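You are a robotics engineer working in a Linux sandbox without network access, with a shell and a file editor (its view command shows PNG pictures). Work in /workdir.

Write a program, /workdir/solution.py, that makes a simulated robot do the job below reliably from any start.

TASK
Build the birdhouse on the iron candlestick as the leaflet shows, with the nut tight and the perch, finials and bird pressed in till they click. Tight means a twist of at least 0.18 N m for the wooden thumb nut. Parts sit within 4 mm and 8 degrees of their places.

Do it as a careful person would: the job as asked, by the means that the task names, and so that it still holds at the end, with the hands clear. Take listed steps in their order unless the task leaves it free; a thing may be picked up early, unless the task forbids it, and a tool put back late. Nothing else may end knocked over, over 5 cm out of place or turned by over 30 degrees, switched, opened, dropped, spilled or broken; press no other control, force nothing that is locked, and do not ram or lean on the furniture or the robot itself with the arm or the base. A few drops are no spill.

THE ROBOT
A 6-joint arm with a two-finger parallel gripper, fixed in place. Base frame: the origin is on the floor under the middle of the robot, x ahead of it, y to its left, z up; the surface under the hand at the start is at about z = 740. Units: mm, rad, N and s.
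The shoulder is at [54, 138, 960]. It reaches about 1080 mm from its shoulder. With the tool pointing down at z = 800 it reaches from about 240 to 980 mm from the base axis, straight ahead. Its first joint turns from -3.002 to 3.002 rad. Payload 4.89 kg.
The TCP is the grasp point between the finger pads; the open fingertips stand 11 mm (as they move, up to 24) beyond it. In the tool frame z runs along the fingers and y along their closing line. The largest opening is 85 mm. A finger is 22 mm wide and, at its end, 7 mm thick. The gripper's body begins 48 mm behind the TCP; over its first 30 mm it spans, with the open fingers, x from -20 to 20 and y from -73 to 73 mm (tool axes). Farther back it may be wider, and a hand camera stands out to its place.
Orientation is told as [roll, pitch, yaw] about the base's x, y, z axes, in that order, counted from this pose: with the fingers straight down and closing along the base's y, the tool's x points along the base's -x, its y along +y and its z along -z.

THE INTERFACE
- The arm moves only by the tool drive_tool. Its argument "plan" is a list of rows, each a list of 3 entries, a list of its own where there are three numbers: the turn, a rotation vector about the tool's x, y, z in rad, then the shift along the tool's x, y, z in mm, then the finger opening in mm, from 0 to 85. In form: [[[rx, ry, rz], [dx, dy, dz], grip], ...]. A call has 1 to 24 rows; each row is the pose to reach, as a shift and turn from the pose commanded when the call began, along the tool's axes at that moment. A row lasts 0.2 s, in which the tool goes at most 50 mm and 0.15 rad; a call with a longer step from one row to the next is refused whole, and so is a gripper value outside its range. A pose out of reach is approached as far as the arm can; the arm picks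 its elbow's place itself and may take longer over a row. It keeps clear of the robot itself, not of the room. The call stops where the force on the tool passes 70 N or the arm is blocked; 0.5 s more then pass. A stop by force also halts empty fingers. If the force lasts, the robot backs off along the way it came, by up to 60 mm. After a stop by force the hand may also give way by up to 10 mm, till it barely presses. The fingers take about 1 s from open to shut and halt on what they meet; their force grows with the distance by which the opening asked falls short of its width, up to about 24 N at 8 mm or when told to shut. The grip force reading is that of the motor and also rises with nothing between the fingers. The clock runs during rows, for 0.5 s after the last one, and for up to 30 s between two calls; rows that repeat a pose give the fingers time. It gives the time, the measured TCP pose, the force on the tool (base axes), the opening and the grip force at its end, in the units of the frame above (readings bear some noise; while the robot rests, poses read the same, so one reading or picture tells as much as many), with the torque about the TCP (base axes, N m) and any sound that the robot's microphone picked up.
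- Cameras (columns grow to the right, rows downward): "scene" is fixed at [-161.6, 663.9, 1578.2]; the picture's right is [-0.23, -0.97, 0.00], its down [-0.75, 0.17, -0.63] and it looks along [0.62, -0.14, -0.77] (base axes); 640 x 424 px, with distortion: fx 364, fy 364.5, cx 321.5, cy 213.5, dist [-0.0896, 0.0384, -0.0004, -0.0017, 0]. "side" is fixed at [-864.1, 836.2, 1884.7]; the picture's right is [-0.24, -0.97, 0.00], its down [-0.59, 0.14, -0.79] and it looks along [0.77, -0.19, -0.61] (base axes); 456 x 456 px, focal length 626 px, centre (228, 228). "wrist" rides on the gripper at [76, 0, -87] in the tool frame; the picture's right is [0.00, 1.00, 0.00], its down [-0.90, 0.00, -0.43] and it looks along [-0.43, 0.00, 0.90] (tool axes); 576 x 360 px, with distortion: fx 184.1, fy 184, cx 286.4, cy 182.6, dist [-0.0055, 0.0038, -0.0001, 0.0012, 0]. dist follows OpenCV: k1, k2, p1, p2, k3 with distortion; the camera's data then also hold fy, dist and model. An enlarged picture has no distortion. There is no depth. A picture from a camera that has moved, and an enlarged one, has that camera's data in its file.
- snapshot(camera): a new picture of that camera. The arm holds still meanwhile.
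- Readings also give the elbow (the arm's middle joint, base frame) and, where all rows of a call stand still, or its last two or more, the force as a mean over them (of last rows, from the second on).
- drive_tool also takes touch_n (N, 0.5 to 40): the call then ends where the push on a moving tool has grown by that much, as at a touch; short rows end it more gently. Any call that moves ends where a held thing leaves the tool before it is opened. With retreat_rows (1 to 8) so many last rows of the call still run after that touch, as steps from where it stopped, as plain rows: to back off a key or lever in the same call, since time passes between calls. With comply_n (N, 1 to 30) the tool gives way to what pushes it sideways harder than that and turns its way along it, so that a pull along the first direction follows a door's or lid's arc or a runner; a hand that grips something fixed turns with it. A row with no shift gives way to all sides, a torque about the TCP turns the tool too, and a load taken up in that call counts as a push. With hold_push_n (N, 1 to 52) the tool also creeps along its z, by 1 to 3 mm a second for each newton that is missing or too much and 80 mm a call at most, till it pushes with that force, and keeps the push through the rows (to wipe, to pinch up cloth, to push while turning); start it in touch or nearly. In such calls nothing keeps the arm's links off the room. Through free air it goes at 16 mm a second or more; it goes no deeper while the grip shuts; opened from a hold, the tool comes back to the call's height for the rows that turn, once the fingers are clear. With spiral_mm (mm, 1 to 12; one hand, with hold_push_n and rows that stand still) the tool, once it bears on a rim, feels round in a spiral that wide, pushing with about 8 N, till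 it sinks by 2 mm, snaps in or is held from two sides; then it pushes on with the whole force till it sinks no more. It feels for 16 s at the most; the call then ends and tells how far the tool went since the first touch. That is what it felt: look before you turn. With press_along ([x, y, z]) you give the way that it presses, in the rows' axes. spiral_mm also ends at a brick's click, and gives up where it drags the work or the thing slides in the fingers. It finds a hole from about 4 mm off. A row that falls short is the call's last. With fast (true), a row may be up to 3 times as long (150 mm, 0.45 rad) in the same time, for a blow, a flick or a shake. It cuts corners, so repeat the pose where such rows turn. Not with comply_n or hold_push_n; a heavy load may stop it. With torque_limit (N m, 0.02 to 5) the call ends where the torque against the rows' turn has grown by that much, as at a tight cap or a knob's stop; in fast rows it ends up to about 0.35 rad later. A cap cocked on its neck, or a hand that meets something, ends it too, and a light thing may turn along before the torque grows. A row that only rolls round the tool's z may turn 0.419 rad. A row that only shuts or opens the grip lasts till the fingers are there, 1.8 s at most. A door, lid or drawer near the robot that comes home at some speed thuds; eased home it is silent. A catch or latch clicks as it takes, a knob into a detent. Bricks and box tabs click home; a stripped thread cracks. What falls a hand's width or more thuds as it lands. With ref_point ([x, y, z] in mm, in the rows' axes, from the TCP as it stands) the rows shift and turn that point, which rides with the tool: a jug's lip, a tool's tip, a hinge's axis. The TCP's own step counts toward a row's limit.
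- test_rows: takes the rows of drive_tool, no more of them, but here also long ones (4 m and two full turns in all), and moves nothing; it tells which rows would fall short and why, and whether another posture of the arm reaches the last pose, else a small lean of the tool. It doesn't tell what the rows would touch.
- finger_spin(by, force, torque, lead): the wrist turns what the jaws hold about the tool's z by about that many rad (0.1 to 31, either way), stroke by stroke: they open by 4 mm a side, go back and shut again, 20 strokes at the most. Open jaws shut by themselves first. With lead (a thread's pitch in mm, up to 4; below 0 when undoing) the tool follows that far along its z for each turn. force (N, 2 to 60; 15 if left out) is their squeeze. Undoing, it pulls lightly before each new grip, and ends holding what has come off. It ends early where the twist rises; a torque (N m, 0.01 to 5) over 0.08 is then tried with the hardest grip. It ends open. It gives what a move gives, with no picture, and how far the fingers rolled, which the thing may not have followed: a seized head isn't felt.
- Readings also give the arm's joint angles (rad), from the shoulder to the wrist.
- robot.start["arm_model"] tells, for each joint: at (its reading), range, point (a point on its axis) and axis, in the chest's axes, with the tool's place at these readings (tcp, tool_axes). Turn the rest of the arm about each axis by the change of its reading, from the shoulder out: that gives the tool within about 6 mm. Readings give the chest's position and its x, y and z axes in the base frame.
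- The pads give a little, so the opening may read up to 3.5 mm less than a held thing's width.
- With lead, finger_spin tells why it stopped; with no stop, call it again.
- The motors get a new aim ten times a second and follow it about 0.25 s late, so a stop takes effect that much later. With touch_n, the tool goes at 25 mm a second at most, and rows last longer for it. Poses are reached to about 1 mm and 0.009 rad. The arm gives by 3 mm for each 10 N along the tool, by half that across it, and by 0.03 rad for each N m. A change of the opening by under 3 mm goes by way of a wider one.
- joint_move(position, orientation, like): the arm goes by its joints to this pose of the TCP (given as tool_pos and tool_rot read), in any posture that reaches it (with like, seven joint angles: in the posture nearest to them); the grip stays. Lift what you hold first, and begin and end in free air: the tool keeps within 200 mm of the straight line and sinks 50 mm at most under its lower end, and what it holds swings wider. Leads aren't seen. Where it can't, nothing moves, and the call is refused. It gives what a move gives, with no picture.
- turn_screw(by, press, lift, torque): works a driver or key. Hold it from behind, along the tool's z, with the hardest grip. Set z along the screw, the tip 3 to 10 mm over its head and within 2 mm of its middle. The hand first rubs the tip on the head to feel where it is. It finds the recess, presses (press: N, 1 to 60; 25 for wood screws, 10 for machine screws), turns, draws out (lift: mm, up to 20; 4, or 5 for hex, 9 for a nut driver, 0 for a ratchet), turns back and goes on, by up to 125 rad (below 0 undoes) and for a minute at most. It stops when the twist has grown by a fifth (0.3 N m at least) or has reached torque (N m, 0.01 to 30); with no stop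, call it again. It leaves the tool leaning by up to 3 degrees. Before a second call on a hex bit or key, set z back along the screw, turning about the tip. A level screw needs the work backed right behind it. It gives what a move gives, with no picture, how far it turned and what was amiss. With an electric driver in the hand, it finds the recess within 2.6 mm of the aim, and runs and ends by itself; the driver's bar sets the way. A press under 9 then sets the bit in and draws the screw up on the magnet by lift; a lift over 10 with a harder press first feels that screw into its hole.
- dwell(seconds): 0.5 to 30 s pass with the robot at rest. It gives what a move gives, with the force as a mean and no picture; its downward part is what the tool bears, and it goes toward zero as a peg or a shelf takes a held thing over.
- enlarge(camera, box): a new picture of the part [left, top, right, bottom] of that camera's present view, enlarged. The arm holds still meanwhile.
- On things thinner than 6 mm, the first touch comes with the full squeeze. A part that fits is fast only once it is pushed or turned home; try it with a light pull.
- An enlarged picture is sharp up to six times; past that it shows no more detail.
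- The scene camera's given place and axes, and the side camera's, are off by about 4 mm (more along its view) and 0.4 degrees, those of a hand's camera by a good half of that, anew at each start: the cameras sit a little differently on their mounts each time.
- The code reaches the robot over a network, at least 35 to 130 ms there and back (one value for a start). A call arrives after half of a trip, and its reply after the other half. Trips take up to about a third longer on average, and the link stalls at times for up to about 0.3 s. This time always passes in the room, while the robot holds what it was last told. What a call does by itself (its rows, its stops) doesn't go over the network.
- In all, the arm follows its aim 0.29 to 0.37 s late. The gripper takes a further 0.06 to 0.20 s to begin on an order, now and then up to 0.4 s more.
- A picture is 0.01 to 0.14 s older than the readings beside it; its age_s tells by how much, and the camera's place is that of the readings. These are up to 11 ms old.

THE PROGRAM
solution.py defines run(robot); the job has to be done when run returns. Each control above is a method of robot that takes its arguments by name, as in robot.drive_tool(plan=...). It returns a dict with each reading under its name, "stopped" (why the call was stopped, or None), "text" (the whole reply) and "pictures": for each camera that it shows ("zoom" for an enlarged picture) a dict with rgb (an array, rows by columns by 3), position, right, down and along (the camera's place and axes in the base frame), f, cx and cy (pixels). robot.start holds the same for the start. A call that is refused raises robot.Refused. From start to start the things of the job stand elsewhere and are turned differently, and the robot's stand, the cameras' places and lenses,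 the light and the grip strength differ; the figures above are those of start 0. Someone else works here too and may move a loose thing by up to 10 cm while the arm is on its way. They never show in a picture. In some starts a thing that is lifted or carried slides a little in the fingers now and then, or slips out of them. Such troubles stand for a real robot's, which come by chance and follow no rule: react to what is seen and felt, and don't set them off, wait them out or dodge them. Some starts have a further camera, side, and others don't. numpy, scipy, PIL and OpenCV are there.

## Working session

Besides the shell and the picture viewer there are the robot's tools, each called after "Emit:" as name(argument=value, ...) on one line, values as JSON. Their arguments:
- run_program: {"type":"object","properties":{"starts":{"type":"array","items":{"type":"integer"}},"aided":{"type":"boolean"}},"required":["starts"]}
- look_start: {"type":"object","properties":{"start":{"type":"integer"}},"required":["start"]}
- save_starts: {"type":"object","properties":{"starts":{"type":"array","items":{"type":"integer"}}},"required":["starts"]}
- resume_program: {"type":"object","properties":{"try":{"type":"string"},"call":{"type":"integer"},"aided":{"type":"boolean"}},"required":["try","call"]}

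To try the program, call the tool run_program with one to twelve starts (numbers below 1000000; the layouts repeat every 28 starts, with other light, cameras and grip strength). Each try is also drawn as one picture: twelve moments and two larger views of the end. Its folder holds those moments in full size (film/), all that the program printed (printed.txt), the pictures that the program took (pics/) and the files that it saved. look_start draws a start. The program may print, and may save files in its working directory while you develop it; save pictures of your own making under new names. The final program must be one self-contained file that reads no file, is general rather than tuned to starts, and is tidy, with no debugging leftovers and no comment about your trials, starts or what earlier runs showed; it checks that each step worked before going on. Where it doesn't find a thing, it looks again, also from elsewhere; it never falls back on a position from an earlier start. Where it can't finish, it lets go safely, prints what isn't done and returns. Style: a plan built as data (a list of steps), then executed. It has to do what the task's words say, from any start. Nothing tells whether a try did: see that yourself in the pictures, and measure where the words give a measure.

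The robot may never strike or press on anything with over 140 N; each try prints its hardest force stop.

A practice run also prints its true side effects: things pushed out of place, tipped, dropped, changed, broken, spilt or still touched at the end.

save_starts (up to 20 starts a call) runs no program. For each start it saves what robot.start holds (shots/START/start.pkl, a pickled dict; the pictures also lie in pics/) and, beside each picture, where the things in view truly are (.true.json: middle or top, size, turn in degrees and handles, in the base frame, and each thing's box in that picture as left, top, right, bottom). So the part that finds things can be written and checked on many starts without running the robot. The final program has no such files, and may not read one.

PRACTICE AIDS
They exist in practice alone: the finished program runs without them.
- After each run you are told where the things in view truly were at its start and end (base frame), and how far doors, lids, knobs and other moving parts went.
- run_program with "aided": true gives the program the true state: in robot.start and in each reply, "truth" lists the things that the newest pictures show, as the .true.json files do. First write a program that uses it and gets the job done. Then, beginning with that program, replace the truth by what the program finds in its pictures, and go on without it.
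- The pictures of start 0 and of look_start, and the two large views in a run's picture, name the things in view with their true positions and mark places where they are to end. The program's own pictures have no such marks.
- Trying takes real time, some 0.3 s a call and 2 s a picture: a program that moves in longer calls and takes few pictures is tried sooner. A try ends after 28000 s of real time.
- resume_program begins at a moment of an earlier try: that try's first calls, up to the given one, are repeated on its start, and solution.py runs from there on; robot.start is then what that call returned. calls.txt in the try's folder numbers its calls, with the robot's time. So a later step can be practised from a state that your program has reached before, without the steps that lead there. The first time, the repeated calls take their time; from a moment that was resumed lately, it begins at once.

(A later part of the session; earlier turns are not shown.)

```bash
cd /workdir && cat src/c_vision.py
```

```text
# ---------------------------------------------------------------- seeing

# log(red / green), log(blue / green) and log brightness: of the table's wood, and of each colour against the wood.
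WOOD = (0.27, -0.39, 4.6)
TONES = {"green": (-0.39, 0.05, 0.0), "black": (-0.16, 0.27, -0.8), "brown": (0.07, 0.05, -0.35),
         "grey": (-0.23, 0.32, -0.1), "red": (0.73, 0.19, -0.6), "white": (-0.15, 0.21, 0.25),
         "pine": (0.02, -0.03, 0.1), "blue": (-0.6, 0.65, 0.05), "wood": (0, 0, 0)}


class View:
    """An undistorted picture with its camera's pose, and the hand as it stood."""

    def __init__(self, rgb, focal, centre, camera, hand):
        self.rgb, self.focal, self.centre, self.camera, self.hand = rgb, focal, np.array(centre), camera, hand

    def smooth(self):
        return cv2.GaussianBlur(self.rgb.astype(np.float32), (0, 0), 0.7)

    def pixels(self, local):
        return local[..., :2] / np.maximum(local[..., 2:], 1) * self.focal + self.centre

    def project(self, points):
        return self.pixels(self.camera.inverse() @ points)

    def contains(self, pixels):
        return ((pixels > 2) & (pixels < np.array(self.rgb.shape[1::-1]) - 3)).all(-1)

    def in_sight(self, points, others, owner=None):
        """Which points lie in the picture with nothing before them but the thing that they belong to."""
        local = self.camera.inverse() @ points
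        seen = self.contains(self.pixels(local)) & (local[:, 2] > 20)
        for other in (self.hand, *others):
            if other.name != owner:
                back, margin = other.pose.inverse(), 1 if other is self.hand and owner != "fingers" else -0.8
                seen[seen] = ~other.shape.hides(back @ points[seen], back @ self.camera.p, margin)
        return seen

    def shown(self, thing, others):
        """The edge points of a thing that are in sight."""
        index = thing.shape.outline(thing.pose.inverse() @ self.camera.p)
        return index[self.in_sight(thing.pose @ thing.shape.points[index], others, thing.name)]

    def tones(self):
        red, green, blue = np.moveaxis(np.log(self.smooth + 6), 2, 0)
        tones = np.stack([red - green, blue - green, (red + green + blue) / 3], axis=2)
        some = tones[::4, ::4]
        wooden = (abs(some - WOOD) < (0.15, 0.2, 0.8)).all(2)
        off_middle = np.linalg.norm(np.argwhere(wooden) - np.array(wooden.shape) / 2, axis=1)
        wood = some[wooden][np.argsort(off_middle)[:wooden.size // 8]]
        return tones - np.float32(np.median(wood, axis=0) if len(wood) > wooden.size // 12 else WOOD)

    def likeness(self, colour, known=()):
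        """How well each pixel fits a colour, from 0 to 1; 0 where a known thing accounts for that colour."""
        tone = np.float32(TONES[colour])
        doubt = np.float32([0.06 + 0.2 * np.hypot(*tone[:2])] * 2 + [0.4])
        likeness = np.exp(-(((self.tones - tone) / doubt) ** 2).sum(2) / 2)
        for thing in (t for t in known if t.shape.colour == colour):
            for solid in thing.shape.solids:
                likeness[self.patch(self.camera.inverse() @ thing.pose @ solid)] = 0
        return likeness

    def coloured(self, things, others):
        """How well the picture shows the colours of the things where they are thought to be."""
        values = []
        for thing in (t for t in things if t.shape.colour):
            points = thing.pose @ thing.shape.inner
            points = points[self.in_sight(points, [*things, *others], thing.name)]
            values += list(lookup(self.likeness(thing.shape.colour), self.project(points)))
        return np.mean(np.minimum(1, 4 * np.array(values))) if values else 0.8

    def edge_maps(self):
        """For each of eight directions, how clearly an edge runs that way through each pixel."""
        fine = self.smooth - cv2.GaussianBlur(self.smooth, (0, 0), 2.5)
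        dx, dy = (cv2.Sobel(fine, -1, *order, scale=0.25) for order in ((1, 0), (0, 1)))
        xx, yy, xy = (dx * dx).sum(2), (dy * dy).sum(2), (dx * dy).sum(2)
        strength, across = (xx + yy) / (xx + yy + 50), np.arctan2(2 * xy, xx - yy) / 2
        return [strength * np.sin(across - k * math.pi / 8) ** 12 for k in range(8)]

    def patch(self, local):
        """The rows and columns of the pixels that a convex solid covers; its corners are in the camera's frame."""
        mask = np.zeros(self.rgb.shape[:2], np.uint8)
        if local[:, 2].min() > 10:
            cv2.fillConvexPoly(mask, cv2.convexHull(np.int32(self.pixels(local).round())), 1)
        return np.nonzero(mask)

    def depth_map(self, things):
        """How far from the camera's plane the nearest of the things lies at each pixel."""
        depth = np.full(self.rgb.shape[:2], 1e4, np.float32)
        for thing in things:
            placed = self.camera.inverse() @ thing.pose
            for solid, planes in zip(thing.shape.solids, thing.shape.planes):
                rows, columns = self.patch(placed @ solid)
                normals = planes[:, :3] @ placed.R.T
                offsets = planes[:, 3] - normals @ placed.p
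                rays = np.c_[(np.c_[columns, rows] - self.centre) / self.focal, np.ones(len(rows))]
                entry = offsets[offsets > 0] / np.maximum(1e-3, -rays @ normals[offsets > 0].T)
                depth[rows, columns] = np.minimum(depth[rows, columns], entry.max(1, initial=0))
        return depth


def lookup(image, pixels, *layer):
    """The values of an image at the nearest pixels, 0 outside it."""
    column, row = np.moveaxis(np.rint(pixels).astype(int), -1, 0)
    inside = (column >= 0) & (row >= 0) & (column < image.shape[-1]) & (row < image.shape[-2])
    return image[(*layer, row * inside, column * inside)] * inside


def sample(image, pixels):
    pixels = pixels.astype(np.float32)
    return cv2.remap(image, pixels[..., 0], pixels[..., 1], cv2.INTER_LINEAR, borderMode=cv2.BORDER_REPLICATE)


class Slack:
    """A small motion that is sought. The spread is the doubt about it, along and about the axes of a frame."""

    def __init__(self, spread):
        self.pose, self.stiffness = Pose(), np.r_[spread[:3], np.radians(spread[3:])] ** -2.0


class Edges:
    """The edge points of some things that show in a view, paired with edges of the picture.

    The things move by each of the slacks in turn: {slack: the frame that it is given in}.
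    """

    def __init__(self, view, things, others, slacks):
        picks = [(thing, view.shown(thing, [*others, *things])) for thing in things]
        self.view, self.slacks = view, slacks
        self.points = np.concatenate([t.pose @ t.shape.points[i] for t, i in picks])
        self.tangent = np.concatenate([t.shape.tangent[i] @ t.pose.R.T for t, i in picks])
        self.length = np.concatenate([t.shape.weight[i] for t, i in picks])

    def to_camera(self):
        motion = self.view.camera.inverse()
        for slack, frame in reversed(self.slacks.items()):
            motion = motion @ about(frame, slack.pose)
        return motion

    def pair(self, reach):
        """Finds the likeliest edge of the picture across each point, within about reach."""
        view, to_camera = self.view, self.to_camera()
        local = to_camera @ self.points
        pixels, self.scale = view.pixels(local), view.focal / local[:, 2]
        along = view.pixels(local + self.tangent @ to_camera.R.T) - pixels
        size = np.linalg.norm(along, axis=1) + 1e-9
        along /= size[:, None]
        self.normal = along[:, ::-1] * [-1, 1]
        self.expected = self.length * np.minimum(1, size / self.scale)
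        span = int(max(3, reach * np.median(self.scale))) + 2
        steps = np.arange(-span, span + 1)
        grid = pixels[:, None] + steps[None, :, None] * self.normal[:, None]
        profile = sum(sample(view.smooth, grid + k * along[:, None]) for k in (-2, 0, 2)) / 3
        slope = np.linalg.norm(profile[:, 2:] - profile[:, :-2], axis=2)
        before, middle, after = slope[:, :-2], slope[:, 1:-1], slope[:, 2:]
        strength = middle * ((middle >= before) & (middle > after))
        offset = steps[2:-2] + np.clip((before - after) / np.minimum(before - 2 * middle + after, -1e-6), -1, 1) / 2
        merit = strength ** 2.5 / (strength ** 2 + 64) * np.exp(-2 * (offset / span) ** 2)
        best = np.arange(len(merit)), merit.argmax(1)
        self.found = pixels + offset[best][:, None] * self.normal
        self.weight = self.expected * strength[best] ** 2 / (strength[best] ** 2 + 25)

    def misfit(self):
        """How far each point lies from its edge in pixels, and how that changes with the slacks."""
        local = self.to_camera() @ self.points
        error = ((self.view.pixels(local) - self.found) * self.normal).sum(1)
        pull = np.c_[self.normal, -(self.normal * local[:, :2]).sum(1) / local[:, 2]] * self.scale[:, None]
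        frames = [frame.inverse() @ self.view.camera for frame in self.slacks.values()]
        return error, np.hstack([np.c_[pull @ f.R.T, np.cross(f @ local, pull @ f.R.T)] for f in frames])

    def borne_out(self):
        """The share of the edges that the picture confirms, the rarer direction counting as much as the other."""
        near = abs(self.misfit()[0]) < np.maximum(1, 0.5 * self.scale)
        found, expected = (np.linalg.det(self.normal.T * w @ self.normal) for w in (self.weight * near, self.expected))
        return math.sqrt(max(0, found) / (expected + 1e-6))


def adjust(sights, reach):
    """Takes up the slacks of some edges till they lie on those of the pictures. Returns the share borne out."""
    sights = [edges for edges in sights if len(edges.points) > 5]
    if not sights:
        return 0.0
    slacks = list(dict.fromkeys(slack for edges in sights for slack in edges.slacks))
    columns = [np.concatenate([6 * slacks.index(slack) + np.arange(6) for slack in e.slacks]) for e in sights]
    stiffness = np.concatenate([slack.stiffness for slack in slacks])
    x = np.zeros(len(stiffness))
    for width in [*np.geomspace(reach, 0.7, 3 + round(2.5 * math.log(reach / 0.7))), 0.7]:
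        for edges in sights:
            edges.pair(width)
        for _ in range(3):
            matrix, vector = np.diag(stiffness), -stiffness * x
            for edges, index in zip(sights, columns):
                error, jacobian = edges.misfit()
                soft = np.maximum(0.6, width * edges.scale / 4)
                weighted = jacobian.T * (edges.weight / (1 + (error / soft) ** 2) ** 2 / (2 * soft) ** 2)
                matrix[np.ix_(index, index)] += weighted @ jacobian
                vector[index] -= weighted @ error
            x += np.linalg.solve(matrix, vector)
            for slack, taken in zip(slacks, x.reshape(-1, 6)):
                slack.pose = twist(taken)
    return np.average([edges.borne_out() for edges in sights], weights=[len(edges.points) for edges in sights])


ON_TABLE = (20, 20, 0.3, 0.1, 0.1, 10)
ROUGHLY_ON_TABLE = (20, 20, 3, 0.5, 0.5, 10)


def fit(things, views, others, frame, spread, reach):
    """Moves things as one body till their edges lie on those in the views. Returns the motion and how well they do."""
    slack = Slack(spread)
    quality = adjust([Edges(view, things, others, {slack: frame}) for view in views], reach)
    return about(frame, slack.pose), quality


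class Clues:
    """What a view shows of some things that are sought, once the known things are accounted for."""

    def __init__(self, view, sought, known, table):
        self.view, self.depth = view, view.depth_map([view.hand, *known])
        self.scale = view.focal / (view.camera.p[2] - table)
        self.colours = {t.shape.colour: view.likeness(t.shape.colour, known) for t in sought if t.shape.colour}
        unexplained = np.ones_like(self.depth)
        for thing in known:
            for point in thing.pose @ thing.shape.points[view.shown(thing, known)]:
                cv2.circle(unexplained, np.int32(view.project(point).round()), 2, 0, -1)
        unexplained *= cv2.erode(self.depth, np.ones((7, 7))) > 140
        blots = [np.ones((2 * round(reach * max(1, self.scale)) + 1,) * 2) for reach in (1, 2, 5)]
        edges = np.array([sum(cv2.dilate(m * unexplained, blot) for blot in blots) / 3 for m in view.edge_maps])
        self.edges = edges - 0.6 * edges.mean(0)

    def place(self, points):
        """The pixels of points, and which of them are in sight."""
        local = self.view.camera.inverse() @ points
        pixels = self.view.pixels(local)
        return pixels, local[..., 2] < lookup(self.depth, pixels) + 2


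def buried(points, things, table):
    """Which points lie well inside one of the things or under the table's top."""
    inside = points[..., 2] < table - 2
    for thing in things:
        local = thing.pose.inverse() @ points
        near = ((local > thing.shape.low) & (local < thing.shape.high)).all(-1)
        inside[near] |= thing.shape.depths(local[near]) < -2
    return inside


class Hunt:
    """Looks for things that move as one body, by how well the colours and edges of some views suit them.

    A trial is a row of six: where the anchor, a point inside the largest thing, goes, and the turn about it.
    """

    def __init__(self, things, views, known, table):
        self.clues, self.known, self.table = [Clues(view, things, known, table) for view in views], known, table
        self.random, self.painted = np.random.default_rng(0), [t for t in things if t.shape.colour]
        key = self.key = max(self.painted, key=lambda t: t.shape.radius)
        self.anchor = key.pose @ min(key.shape.inner, key=lambda point: math.dist(point, key.shape.middle))
        self.step = np.clip(key.shape.radius / 8, 4, 16)
        edges = np.concatenate([np.c_[t.pose @ t.shape.points - self.anchor, t.shape.tangent @ t.pose.R.T,
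                                      t.shape.left @ t.pose.R.T, t.shape.right @ t.pose.R.T, t.shape.sharp]
                                for t in things])
        share = np.concatenate([t.shape.weight * (1 if t.shape.colour else 0.3) for t in things])
        self.edges = np.split(self.random.choice(edges, 400, p=share / share.sum()), [3, 6, 9, 12], 1)

    def rate(self, trials, with_edges):
        spin, spots = Rotation.from_rotvec(-trials[:, 3:]).as_matrix(), trials[:, None, :3]
        inner = {thing: spots + (thing.pose @ thing.shape.inner - self.anchor) @ spin for thing in self.painted}
        colour, edge = np.zeros((2, 2, len(trials)))
        for clues, thing in itertools.product(self.clues, self.painted):
            pixels, seen = clues.place(inner[thing])
            colour += (lookup(clues.colours[thing.shape.colour], pixels) * seen).sum(1), seen.sum(1) + 10
        score = colour[0] / colour[1] * (buried(inner[self.key][:, :20], self.known, self.table).mean(1) < 0.33)
        if not with_edges:
            return score
        points, tangent, left, right = (vectors @ spin for vectors in self.edges[:4])
        points += spots
        for clues in self.clues:
            a, b = (np.einsum("ijk,ijk->ij", clues.view.camera.p - points, side) > 0 for side in (left, right))
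            pixels, seen = clues.place(points)
            seen &= (a != b) | ((self.edges[4].T > 0) & a & b)
            dx, dy = np.moveaxis(clues.view.project(points + tangent) - pixels, 2, 0)
            layer = np.rint(np.arctan2(dy, dx) * 8 / np.pi).astype(int) % 8
            edge += (lookup(clues.edges, pixels, layer) * seen).sum(1), seen.sum(1) + 10
        return np.sqrt(score) * edge[0] / edge[1]

    def best(self, trials, count, apart=0.0, with_edges=True):
        """The best trials, so many steps apart."""
        scores = [self.rate(chunk, with_edges) for chunk in np.array_split(trials, 1 + len(trials) // 500)]
        trials, chosen = trials[np.argsort(-np.concatenate(scores))], []
        turns = Rotation.from_rotvec(trials[:, 3:]).as_quat()
        while apart and len(trials) and len(chosen) < count:
            chosen.append(trials[0])
            keep = ((abs(trials - trials[0])[:, :3].max(1) > apart * self.step)
                    | (abs(turns @ turns[0]) < math.cos(math.radians(apart * 5))))
            trials, turns = trials[keep], turns[keep]
        return np.array(chosen or trials[:count])

    def improve(self, trials, freedom, scatters, count):
        """Scatters the best trials again and again, along and about the axes that are free."""
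        for scatter in scatters:
            trials = self.best(trials, 60, 1 + 2 * scatter)
            more = np.tile(trials, (30, 1))
            noise = self.random.normal(0, scatter, more.shape) * freedom * np.repeat([self.step, 0.17], 3)
            turns = Rotation.from_rotvec(noise[:, 3:]) * Rotation.from_rotvec(more[:, 3:])
            trials = np.r_[trials, np.c_[more[:, :3] + noise[:, :3], turns.as_rotvec()]]
        return self.best(trials, count, 2)

    def motions(self, trials):
        return [twist(trial) @ Pose(-self.anchor) for trial in trials]

    def among(self, motions):
        """The likeliest of some motions."""
        return self.motions(self.best(np.array([np.r_[m @ self.anchor, m.rotvec()] for m in motions]), 16, 0.6))

    @staticmethod
    def grid(region, heights, step):
        middle, radius = region
        steps = np.arange(-radius, radius, step)
        points = np.stack(np.meshgrid(steps, steps, heights), axis=-1).reshape(-1, 3)
        return points[np.hypot(*points.T[:2]) < radius] + [middle[0], middle[1], 0]

    def on_table(self, region):
        """The likeliest motions that slide and turn the things over a round region of the table: (middle, radius)."""
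        clues, spots = self.clues[0], self.grid(region, self.anchor[2:], self.step)
        colour, size = clues.colours[self.key.shape.colour], (round(4 * self.key.shape.radius * clues.scale),) * 2
        contrast = (colour - cv2.blur(colour, size)) * (cv2.blur(clues.view.likeness("wood"), size) > 0.05)
        pixels, seen = clues.place(spots)
        merit = seen * lookup(contrast, pixels)
        spots = spots[np.argsort(-merit)[:min(1500, (merit > 0.15).sum())]]
        if not len(spots):
            return []
        turned = [np.c_[spots, np.tile(yaw * Z, (len(spots), 1))] for yaw in np.radians(range(0, 360, 10))]
        trials = np.concatenate([self.best(group, 800, with_edges=False) for group in turned])
        return self.motions(self.improve(trials, (1, 1, 0, 0, 0, 1), (0.7, 0.4, 0.2), 10))

    def anywhere(self, region, top):
        """The likeliest motions that leave a single part in any attitude over a round region, up to a height."""
        shape, step, random, count = self.key.shape, self.step, self.random, 5000
        spots = self.grid(region, np.arange(self.table + 3, top, 1.5 * step), 1.5 * step)
        spots, trials = spots[~buried(spots, self.known, self.table)], []
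        merit = np.zeros(len(spots))
        for clues in self.clues:
            width = shape.radius * clues.scale
            clue = (cv2.GaussianBlur(clues.colours[shape.colour], (0, 0), width / 6)
                    * cv2.GaussianBlur(clues.edges.max(0), (0, 0), width / 3))
            pixels, seen = clues.place(spots)
            merit += np.log(np.where(seen, lookup(clue, pixels) + 0.01, 0.04))
        spots, own = spots[np.argsort(-merit)[:5000]], Rotation.from_matrix(self.key.pose.R)
        lying = Rotation.from_matrix([rest.R for rest in rests(shape)]) * own.inv()
        while len(spots) and len(trials) < 6:
            near = np.linalg.norm(spots - spots[0], axis=1) < shape.radius
            yaws = Rotation.from_rotvec(random.uniform(0, 2 * np.pi, (count, 1)) * Z)
            turns = np.r_[(yaws * lying[random.integers(len(lying), size=count)]).as_rotvec(),
                          Rotation.from_quat(random.normal(size=(count, 4))).as_rotvec()]
            places = random.choice(spots[near][:40], 2 * count) + random.normal(0, step / 2, (2 * count, 3))
            trials.append(self.best(np.c_[places, turns], 2000, with_edges=False))
            spots = spots[~near]
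        flips = own * Rotation.from_euler("xy", list(itertools.product((0, 180), range(0, 360, 15))), True) * own.inv()
        trials = [np.c_[np.tile(trial[:3], (len(flips), 1)), (Rotation.from_rotvec(trial[3:]) * flips).as_rotvec()]
                  for trial in self.improve(np.concatenate(trials), 1, (1, 0.7, 0.5), 12)]
        return self.motions(self.improve(np.concatenate(trials), 1, (0.8, 0.6, 0.4, 0.3, 0.2), 30))


def calibrate(groups, views, finger_view, fingers, far_views, reach):
    """Makes the things on the table, the views of the hand's camera and the far views of the fixed one agree.

    Corrects them all, and returns the correction to the seat of the hand's camera.
    """
    mount, fixed = Slack((3, 3, 3, 0.3, 0.3, 0.3)), Slack((4, 4, 6, 0.5, 0.5, 0.5))
    table = Slack((0.01, 0.01, 3, 0.001, 0.001, 0.001))
    cameras = {view: {mount: view.camera, Slack((0.2, 0.2, 0.2, 0.03, 0.03, 0.03)): view.camera}
               for view in (*views, finger_view)} | {view: {fixed: view.camera} for view in far_views}
    places = [{Slack((10, 10, 0.1, 0.05, 0.05, 3)): group[0].pose, table: Pose()} for group in groups]
    kit = [thing for group in groups for thing in group]
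    adjust([Edges(finger_view, [fingers], [], cameras[finger_view]),
            *[Edges(view, group, kit, place | cameras[view]) for view in (*views, *far_views)
              for group, place in zip(groups, places)]], reach)
    for group, place in zip(groups, places):
        for thing, (slack, frame) in itertools.product(group, place.items()):
            thing.pose = about(frame, slack.pose) @ thing.pose
    for view in cameras:
        view.camera = view.camera @ (fixed if view in far_views else mount).pose.inverse()
    return mount.pose.inverse()


def take_aim(view, things):
    """Corrects the pose of a view's camera roughly, by things whose places are known. Returns how well they fit."""
    fits = []
    for angles in itertools.product((0, -0.6, 0.6, -1.2, 1.2), repeat=2):
        start = about(view.camera, turn("xy", angles))
        motion, quality = fit([t.moved(start) for t in things], [view], [], view.camera, (4, 4, 6, 0.5, 0.5, 0.5), 8)
        fits.append((quality, motion @ start))
    quality, motion = max(fits, key=lambda f: f[0])
    view.camera = motion.inverse() @ view.camera
    return quality
```

```bash
cd /workdir && sed -n 1,300p src/f_build.py
```

```text
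# ---------------------------------------------------------------- building

SURE, FAIR, FAINT = 0.52, 0.38, 0.25
OVERVIEWS = ((0, 750), (0, 600), (18, 700), (-18, 700), (10, 880), (-10, 880))
SCANS = ((0, -10, 0), (50, -20, 0), (-50, -20, 0), (0, -10, 45), (0, -10, -45), (0, 15, 0))
NUDGES = ((0, 0), (0, 1.6), (0, -1.6), (1.6, 0), (-1.6, 0))
GABLE_LEANS = (4.5, 6.5, 2.5)
ATTEMPTS = 20


class Builder:
    def __init__(self, robot):
        self.robot, self.arm, self.scene = robot, Arm(robot), Scene(TABLE_Z)
        self.held, self.grasp, self.snug, self.lost, self.built, self.drawn = None, None, 0.0, None, {}, set()
        eye, along = self.arm.fixed.p, self.arm.fixed.R[:, 2]
        self.bearing = polar(eye + along * (TABLE_Z - eye[2]) / along[2])[1]

    # -- going about

    def load(self):
        return self.held and (self.held.shape, self.grasp.tool.inverse())

    def go(self, poses, stride, **options):
        """Follows the poses, minding the part in the hand. Returns whether the hand was stopped."""
        stopped = self.arm.follow(poses, stride, **options)
        self.mind_part()
        return bool(stopped)

    def mind_part(self):
        if self.held:
            self.held.pose = self.arm.tool @ self.grasp.tool.inverse()
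            if self.arm.opening < 1.5 or "left the tool" in (self.arm.reply["stopped"] or ""):
                self.held, self.lost = None, self.held
                raise Trouble(f"the {self.lost.name} slipped out")

    def obstacles(self):
        return self.scene.others(self.held, self.lost)

    def is_clear(self, tool, room):
        return reachable(tool) and self.scene.room(tool, self.arm.grip, self.obstacles(), room, self.load()) >= room

    def travel(self, goal):
        opening = max(self.arm.opening, self.arm.grip)
        for leg in self.scene.route(self.arm.aim, goal, opening, self.obstacles(), self.load()):
            if leg and (self.go(leg, 30 if self.held else 45) or np.linalg.norm(self.arm.force) > 6):
                raise Trouble("the hand was stopped on its way")

    # -- finding things

    def look(self, things, margin=12.0):
        self.arm.rest()
        self.mind_part()
        return self.arm.look(np.concatenate([t.corners() for t in things]), margin)

    def table_point(self, radius, aside=0.0):
        return at(*SHOULDER[:2], self.scene.table, self.bearing + aside) @ (X * radius)

    def overview(self, aside, radius):
        self.travel(viewpoint(self.table_point(radius, aside), 660, self.bearing + aside, -20, 15))
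        self.arm.rest()
        return self.arm.panorama()

    def scans(self, middle, radius):
        """Views of a round patch, each from elsewhere."""
        patch = Thing("patch", Shape([lathe((radius, -20), (radius, 20))]), Pose(middle))
        for yaw, tilt, aside in SCANS:
            pose = drawn_in(viewpoint(middle, 200 + radius, polar(middle)[1] + yaw, tilt, 20, aside))
            for pose in (p for p in (pose, *rise(pose, pose.p[2] + 150)) if self.is_clear(p, 30)):
                self.travel(pose)
                yield self.look([patch], 0)
                break

    def match(self, things, views, spread, reach, start=Pose(), frame=None):
        """Fits things to views from a first guess at their motion. Returns how well they fit, and the motion."""
        others, frame = self.scene.others(self.lost, *things), start @ (frame or things[0].pose)
        motion, quality = fit([t.moved(start) for t in things], views, others, frame, spread, reach)
        if things != [self.held]:
            fitted = [t.moved(motion @ start) for t in things]
            quality *= math.sqrt(np.mean([view.coloured(fitted, others) for view in views]))
        return quality, motion @ start

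    def adopt(self, things, matches, least=FAIR):
        """Moves the things as the best of the matches says, if that is good enough."""
        score, motion = max(matches, key=lambda m: m[0], default=(0, None))
        if score >= least:
            for thing in things:
                thing.pose = motion @ thing.pose
        return score >= least

    def search(self, things, view, region, spread=ON_TABLE, least=FAIR):
        """Looks for things about where they were, and all over a round region of the table."""
        trials = [Pose(), *[Pose(at(yaw=a) @ (6 * X)) for a in range(0, 360, 60)]]
        if any(thing.shape.colour for thing in things):
            trials += Hunt(things, [view], self.scene.others(self.lost, *things), self.scene.table).on_table(region)
        matches = [self.match(things, [view], spread, reach, trial) for trial in trials for reach in (4, 9)]
        matches = [m for m in matches if m[0] >= least and self.scene.space(things, m[1], 1) > -4]
        return self.adopt(things, matches, least)

    def survey(self):
        """Finds the kit on the table."""
        missing = [[Thing(name, shape, at(z=TABLE_Z) @ pose) for name, shape, pose in group] for group in GROUPS]
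        self.scene.things.clear()
        for number, (aside, radius) in enumerate(OVERVIEWS):
            view = self.overview(aside, radius)
            for group in list(missing):
                region, least = (self.table_point(800), 520), SURE - 0.03 * number
                if group[0].shape is LEAFLET:
                    if "wall rack" not in self.scene.things:
                        continue
                    region, least = (self.scene.things["wall rack"].pose.p + 150 * outward(region[0]), 250), FAINT
                if self.search(group, view, region, ROUGHLY_ON_TABLE, least):
                    self.scene.things.update({t.name: t for t in group})
                    missing.remove(group)
            if not missing:
                self.scene.area = np.array([t.middle()[:2] for t in self.scene.others() if t.shape is not LEAFLET])
                return view
        raise Trouble("could not find the " + ", ".join(group[0].name for group in missing))

    def calibrate(self, overview):
        """Learns the table's height and how the cameras sit, from views of the kit with the hand turned about."""
        arm, scene, floor = self.arm, self.scene, self.scene.things["floor"]
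        groups = [[scene.things[name] for name, _, _ in group] for group in GROUPS if group[0][1] is not LEAFLET]
        far = arm.look(np.concatenate([thing.corners() for group in groups for thing in group]), 10, "scene")
        views = [overview]
        for yaw, tilt, aside in (-70, 0, -20), (0, -28, 0), (0, 0, 25), (70, 0, 20):
            self.travel(viewpoint(floor.middle(), 270, polar(floor.pose.p)[1] + yaw, tilt, 10, aside))
            views.append(self.look([floor], 30))
            if self.match([floor], views[-1:], (10, 10, 5, 0.6, 0.6, 3), 14)[0] < FAIR:
                raise Trouble("the floor has been moved")
        finger_view = arm.look(arm.fingers().corners(), 8)
        for group in GROUPS:
            carrier = scene.things[group[0][0]].pose
            for name, _, pose in group:
                scene.things[name].pose = at(*carrier.p[:2], TABLE_Z, carrier.yaw()) @ pose
        for reach in 14, 4:
            arm.mount = arm.mount @ calibrate(groups, views, finger_view, arm.fingers(), [], reach)
        if take_aim(far, [thing for group in groups for thing in group]) < FAINT:
            raise Trouble("the fixed camera does not show the kit as the hand's camera does")
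        arm.mount = arm.mount @ calibrate(groups, views, finger_view, arm.fingers(), [far], 4)
        arm.fixed, scene.table = far.camera, scene.things["candlestick"].pose.p[2]

    def locate(self, thing):
        """Makes sure of where a thing and all that stands with it are. Returns whether they are where they were."""
        things, before = self.scene.group(thing), thing.pose
        frame = Pose(things[0].middle())
        view, region = self.look(things, 20), (frame.p, things[0].shape.radius + 120)
        if not (self.adopt(things, [self.match(things, [view], ON_TABLE, r, frame=frame) for r in (3, 8)], SURE)
                or self.search(things, view, region)):
            if not any(self.search(things, view, region) for view in self.scans(*region)):
                self.lost = thing if things == [thing] and thing.shape in GRASPS else None
                raise Trouble(f"the {things[0].name} is not to be found")
            return False
        return misplacement(thing, before)[0] < 12

    def seek(self, part, views, region, spots, least):
        """Looks for a loose part in the spots and in any attitude all over a region."""
        scene = self.scene
        top = part.shape.radius + max([scene.table] + [t.corners()[:, 2].max() for t in scene.others(part)
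                                                       if math.dist(t.middle()[:2], region[0][:2]) < region[1] + 80])
        trials = [Pose(), *[scene.pose_of(spot) @ part.pose.inverse() for spot in spots],
                  *Hunt([part], views, scene.others(part), scene.table).anywhere(region, top)]
        matches = [self.match([part], views, (5, 5, 5, 10, 10, 10), 4, trial, Pose(part.middle())) for trial in trials]
        return self.adopt([part], [m for m in matches if m[0] >= least and scene.is_supported(part, m[1])], least)

    def pin_down(self, part, spots):
        """Makes sure from close by of how a loose part lies, and of where the things round it are."""
        scene, region = self.scene, (part.middle(), part.shape.radius + 25)
        views = list(itertools.islice(self.scans(*region), 4))
        if not views or not self.seek(part, views, region, spots, FAIR + 0.05):
            return False
        upright = max((part.pose @ same for same in SYMMETRIES[part.shape]), key=lambda pose: pose.R[2, 2])
        part.pose, self.lost = squared(part.shape, upright), None
        self.settle(part, views)
        for carrier in {scene.carrier(t) for t in scene.others(part) if t.gap(part, 30) < 30}:
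            things = scene.group(carrier)
            self.adopt(things, [self.match(things, views, (3, 3, 0.3, 0.1, 0.1, 2), r) for r in (3, 8)], SURE)
        scene.spots[part.name] = scene.spot_of(part, spots)
        return True

    def settle(self, part, views):
        """Where a part all but rests on the table or on a holder, takes it that it does."""
        scene, centre = self.scene, part.pose @ part.shape.centre
        tops = [t.corners()[:, 2].max() for t in scene.others(part) if not t.shape.colour and t.gap(part, 3) < 3]
        levels = []
        for top, rest, same in itertools.product((scene.table, *tops), rests(part.shape), SYMMETRIES[part.shape]):
            tilt = Rotation.align_vectors([Z], [part.pose.R @ (rest @ same).R[2]])[0]
            drop = top + (rest @ part.shape.centre)[2] - centre[2]
            if abs(drop) < 3 and tilt.magnitude() < 0.1:
                levels.append(about(Pose(centre), Pose(Z * drop, tilt.as_matrix())))
        free = self.match([part], views, (1, 1, 1, 1, 1, 1), 2, frame=Pose(centre))[0]
        spread = (2, 2, 0.01, 0.01, 0.01, 3)
        self.adopt([part], [self.match([part], views, spread, 3, level, Pose(centre)) for level in levels], 0.8 * free)

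    def recover(self, goal):
        """Finds the lost part: first round where it was last, then farther and farther off."""
        scene, part, searched = self.scene, self.lost, []
        spots = [spot for spot in (goal, *scene.stations(part)) if spot.base]
        scene.spots[part.name], self.arm.grip = None, 85
        for place in sorted([part.middle()[:2], *scene.area], key=lambda p: math.dist(p, part.middle()[:2])):
            if all(math.dist(place, other) > 130 for other in searched):
                searched.append(place)
                region, views = (np.r_[place, scene.table + 30], 190), []
                for view in self.scans(*region):
                    views.append(view)
                    if len(views) % 3 == 0 and self.seek(part, views, region, spots, FAIR) and self.pin_down(part, spots):
                        return
        raise Failure(f"the {part.name} is lost")

    def shown_from(self, tool, things, camera="wrist"):
        """How much of the things' edges a camera would see past the hand and its load."""
        view, load = self.arm.preview(tool, camera), self.held.moved(tool @ self.arm.tool.inverse())
        return sum(t.shape.weight[view.shown(t, [*self.obstacles(), load])].sum() for t in things)

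    def lookout(self, things, tool):
        """A clear pose above a tool pose, or near it, from which the things show."""
        poses = [drawn_in(tool.moved(Z * up)) for up in (45, 90)]
        poses += [drawn_in(tool.moved(at(yaw=a) @ (aside, 0, up))) for aside, up in ((100, 45), (160, 90))
                  for a in range(0, 360, 45)]
        best = (0, tool)
        for pose in (p for p in poses if self.is_clear(p, 15)):
            best = max(best, (self.shown_from(pose, things) if things else math.inf, pose), key=lambda b: b[0])
            if best[0] > 200:
                break
        return best[1]

    # -- minding the part in the hand

    def show_pose(self, lift):
        """A clear pose, lifted by so much, in which the fixed camera sees the part from the side of a finger."""
        tool, eye, poses = self.arm.aim, self.arm.fixed.p, []
        point = tool.p + Z * lift - outward(tool.p) * max(0, polar(tool.p)[0] - 760)
        ray = (eye - point) / np.linalg.norm(eye - point)
        facing = at(*point, math.degrees(math.atan2(ray[1], ray[0])))
        for yaw, lean, aside in itertools.product(range(-180, 180, 20), (0, 15, 30, 45), both(0, 25)):
            pose = about(facing, turn("yx", (-lean, aside))) @ Pose(point, turn("z", yaw).R @ tool.R)
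            poses.append((abs(yaw) / 900 + math.hypot(lean, aside) / 60 - min(0.7, abs(pose.R[:, 1] @ ray)) * 2, pose))
        for _, pose in sorted(poses, key=lambda p: p[0]):
            links = arm_at(joints_for(pose)[0])[1] - point
            hidden = (np.linalg.norm(np.cross(links, ray), axis=1) < LINK_RADIUS + 10) & (links @ ray > 0)
            if not hidden.any() and self.is_clear(pose, 18):
                part = self.held.moved(pose @ self.arm.tool.inverse())
                if self.shown_from(pose, [part], "scene") > 8 + 0.4 * part.shape.radius:
                    return pose
        return None

    def examine(self):
        """Finds how the part sits in the fingers, from the hand's camera and the fixed one together."""
        arm, part = self.arm, self.held
        for least, pose in zip((SURE, SURE, FAIR), filter(None, map(self.show_pose, (40, 45, 50, 70, 100, 140)))):
            self.travel(pose)
            near, frame = self.look([part], 15), arm.tool @ at(z=15)
            far = arm.look(part.corners(), 15, "scene")
            spread = (4, 1, 4, 6 if self.grasp.shallow else 1.5, 8, 3)
            matches = [self.match([part], [near, far], spread, 3, frame=frame)]
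            if matches[0][0] < SURE + 0.2:
                slides = [about(frame, at(x, 0, z) @ turn("y", angle))
                          for x, z, angle in grid(range(-12, 13, 3), range(-9, 22, 3), range(-90, 91, 2))]
                slides = Hunt([part], [near, far], self.obstacles(), self.scene.table).among(slides)
                slides += [about(frame, turn("x", angle)) for angle in both(5, 10, 16) if self.grasp.shallow]
                others = [self.match([part], [near, far], spread, 4, slide, frame) for slide in slides]
                matches += [m for m in others if m[0] > matches[0][0] + 0.05]
            if self.adopt([part], matches, least):
                self.grasp = replace(self.grasp, tool=part.pose.inverse() @ arm.tool)
                self.snug = self.snugness(near)
                return
        raise Trouble(f"the {part.name} cannot be made out in the fingers")

    def snugness(self, view):
        """How well the view bears out that the part sits in the fingers as it did."""
        return self.match([self.held], [view], (0.3, 0.3, 0.3, 0.7, 0.7, 0.7), 1.2, frame=self.arm.tool @ at(z=15))[0]

    def has_slid(self):
        """Looks whether the part still sits in the fingers as it did, and examines it if that is in doubt."""
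        score, before = self.snugness(self.look([self.held], 15)), self.grasp.tool
        if score > 0.8 * self.snug:
            return False
        self.examine()
        if misplacement(self.held, self.arm.tool @ before.inverse())[0] < 1.5:
            self.snug = min(self.snug, score)
        return True

    # -- handling parts

    def draw_nearer(self, rack):
        """Slides a rack a little towards the robot, with the fingertips pressed on its top."""
        arm, scene, group = self.arm, self.scene, self.scene.group(rack)
        side = -np.sign(rack.pose.R[:, 1] @ outward(rack.pose.p))
        touches = low_pinches([(0, 10 * side, rack.shape.high[2])], Z, X, 1, both(35, 45, 55))
        for length, touch in itertools.product((42, 30, 18), sorted(touches, key=lambda t: posture_cost(rack.pose @ t.tool))):
            way, tool = rack.pose.R[:, 1] * side * length, rack.pose @ touch.tool
            if (posture_cost(tool) < math.inf and scene.space(group, Pose(way), 5) >= 5
                    and scene.room(tool, 1, scene.others(rack), 3) >= 3
                    and scene.room(tool.moved(way), 1, scene.others(*group), 5) >= 5):
                break
        else:
            return
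        arm.grip = 0
        self.travel(back_off(tool.moved(Z * 8), 65))
        if not self.locate(rack):
            raise Trouble(f"the {rack.name} has been moved")
```

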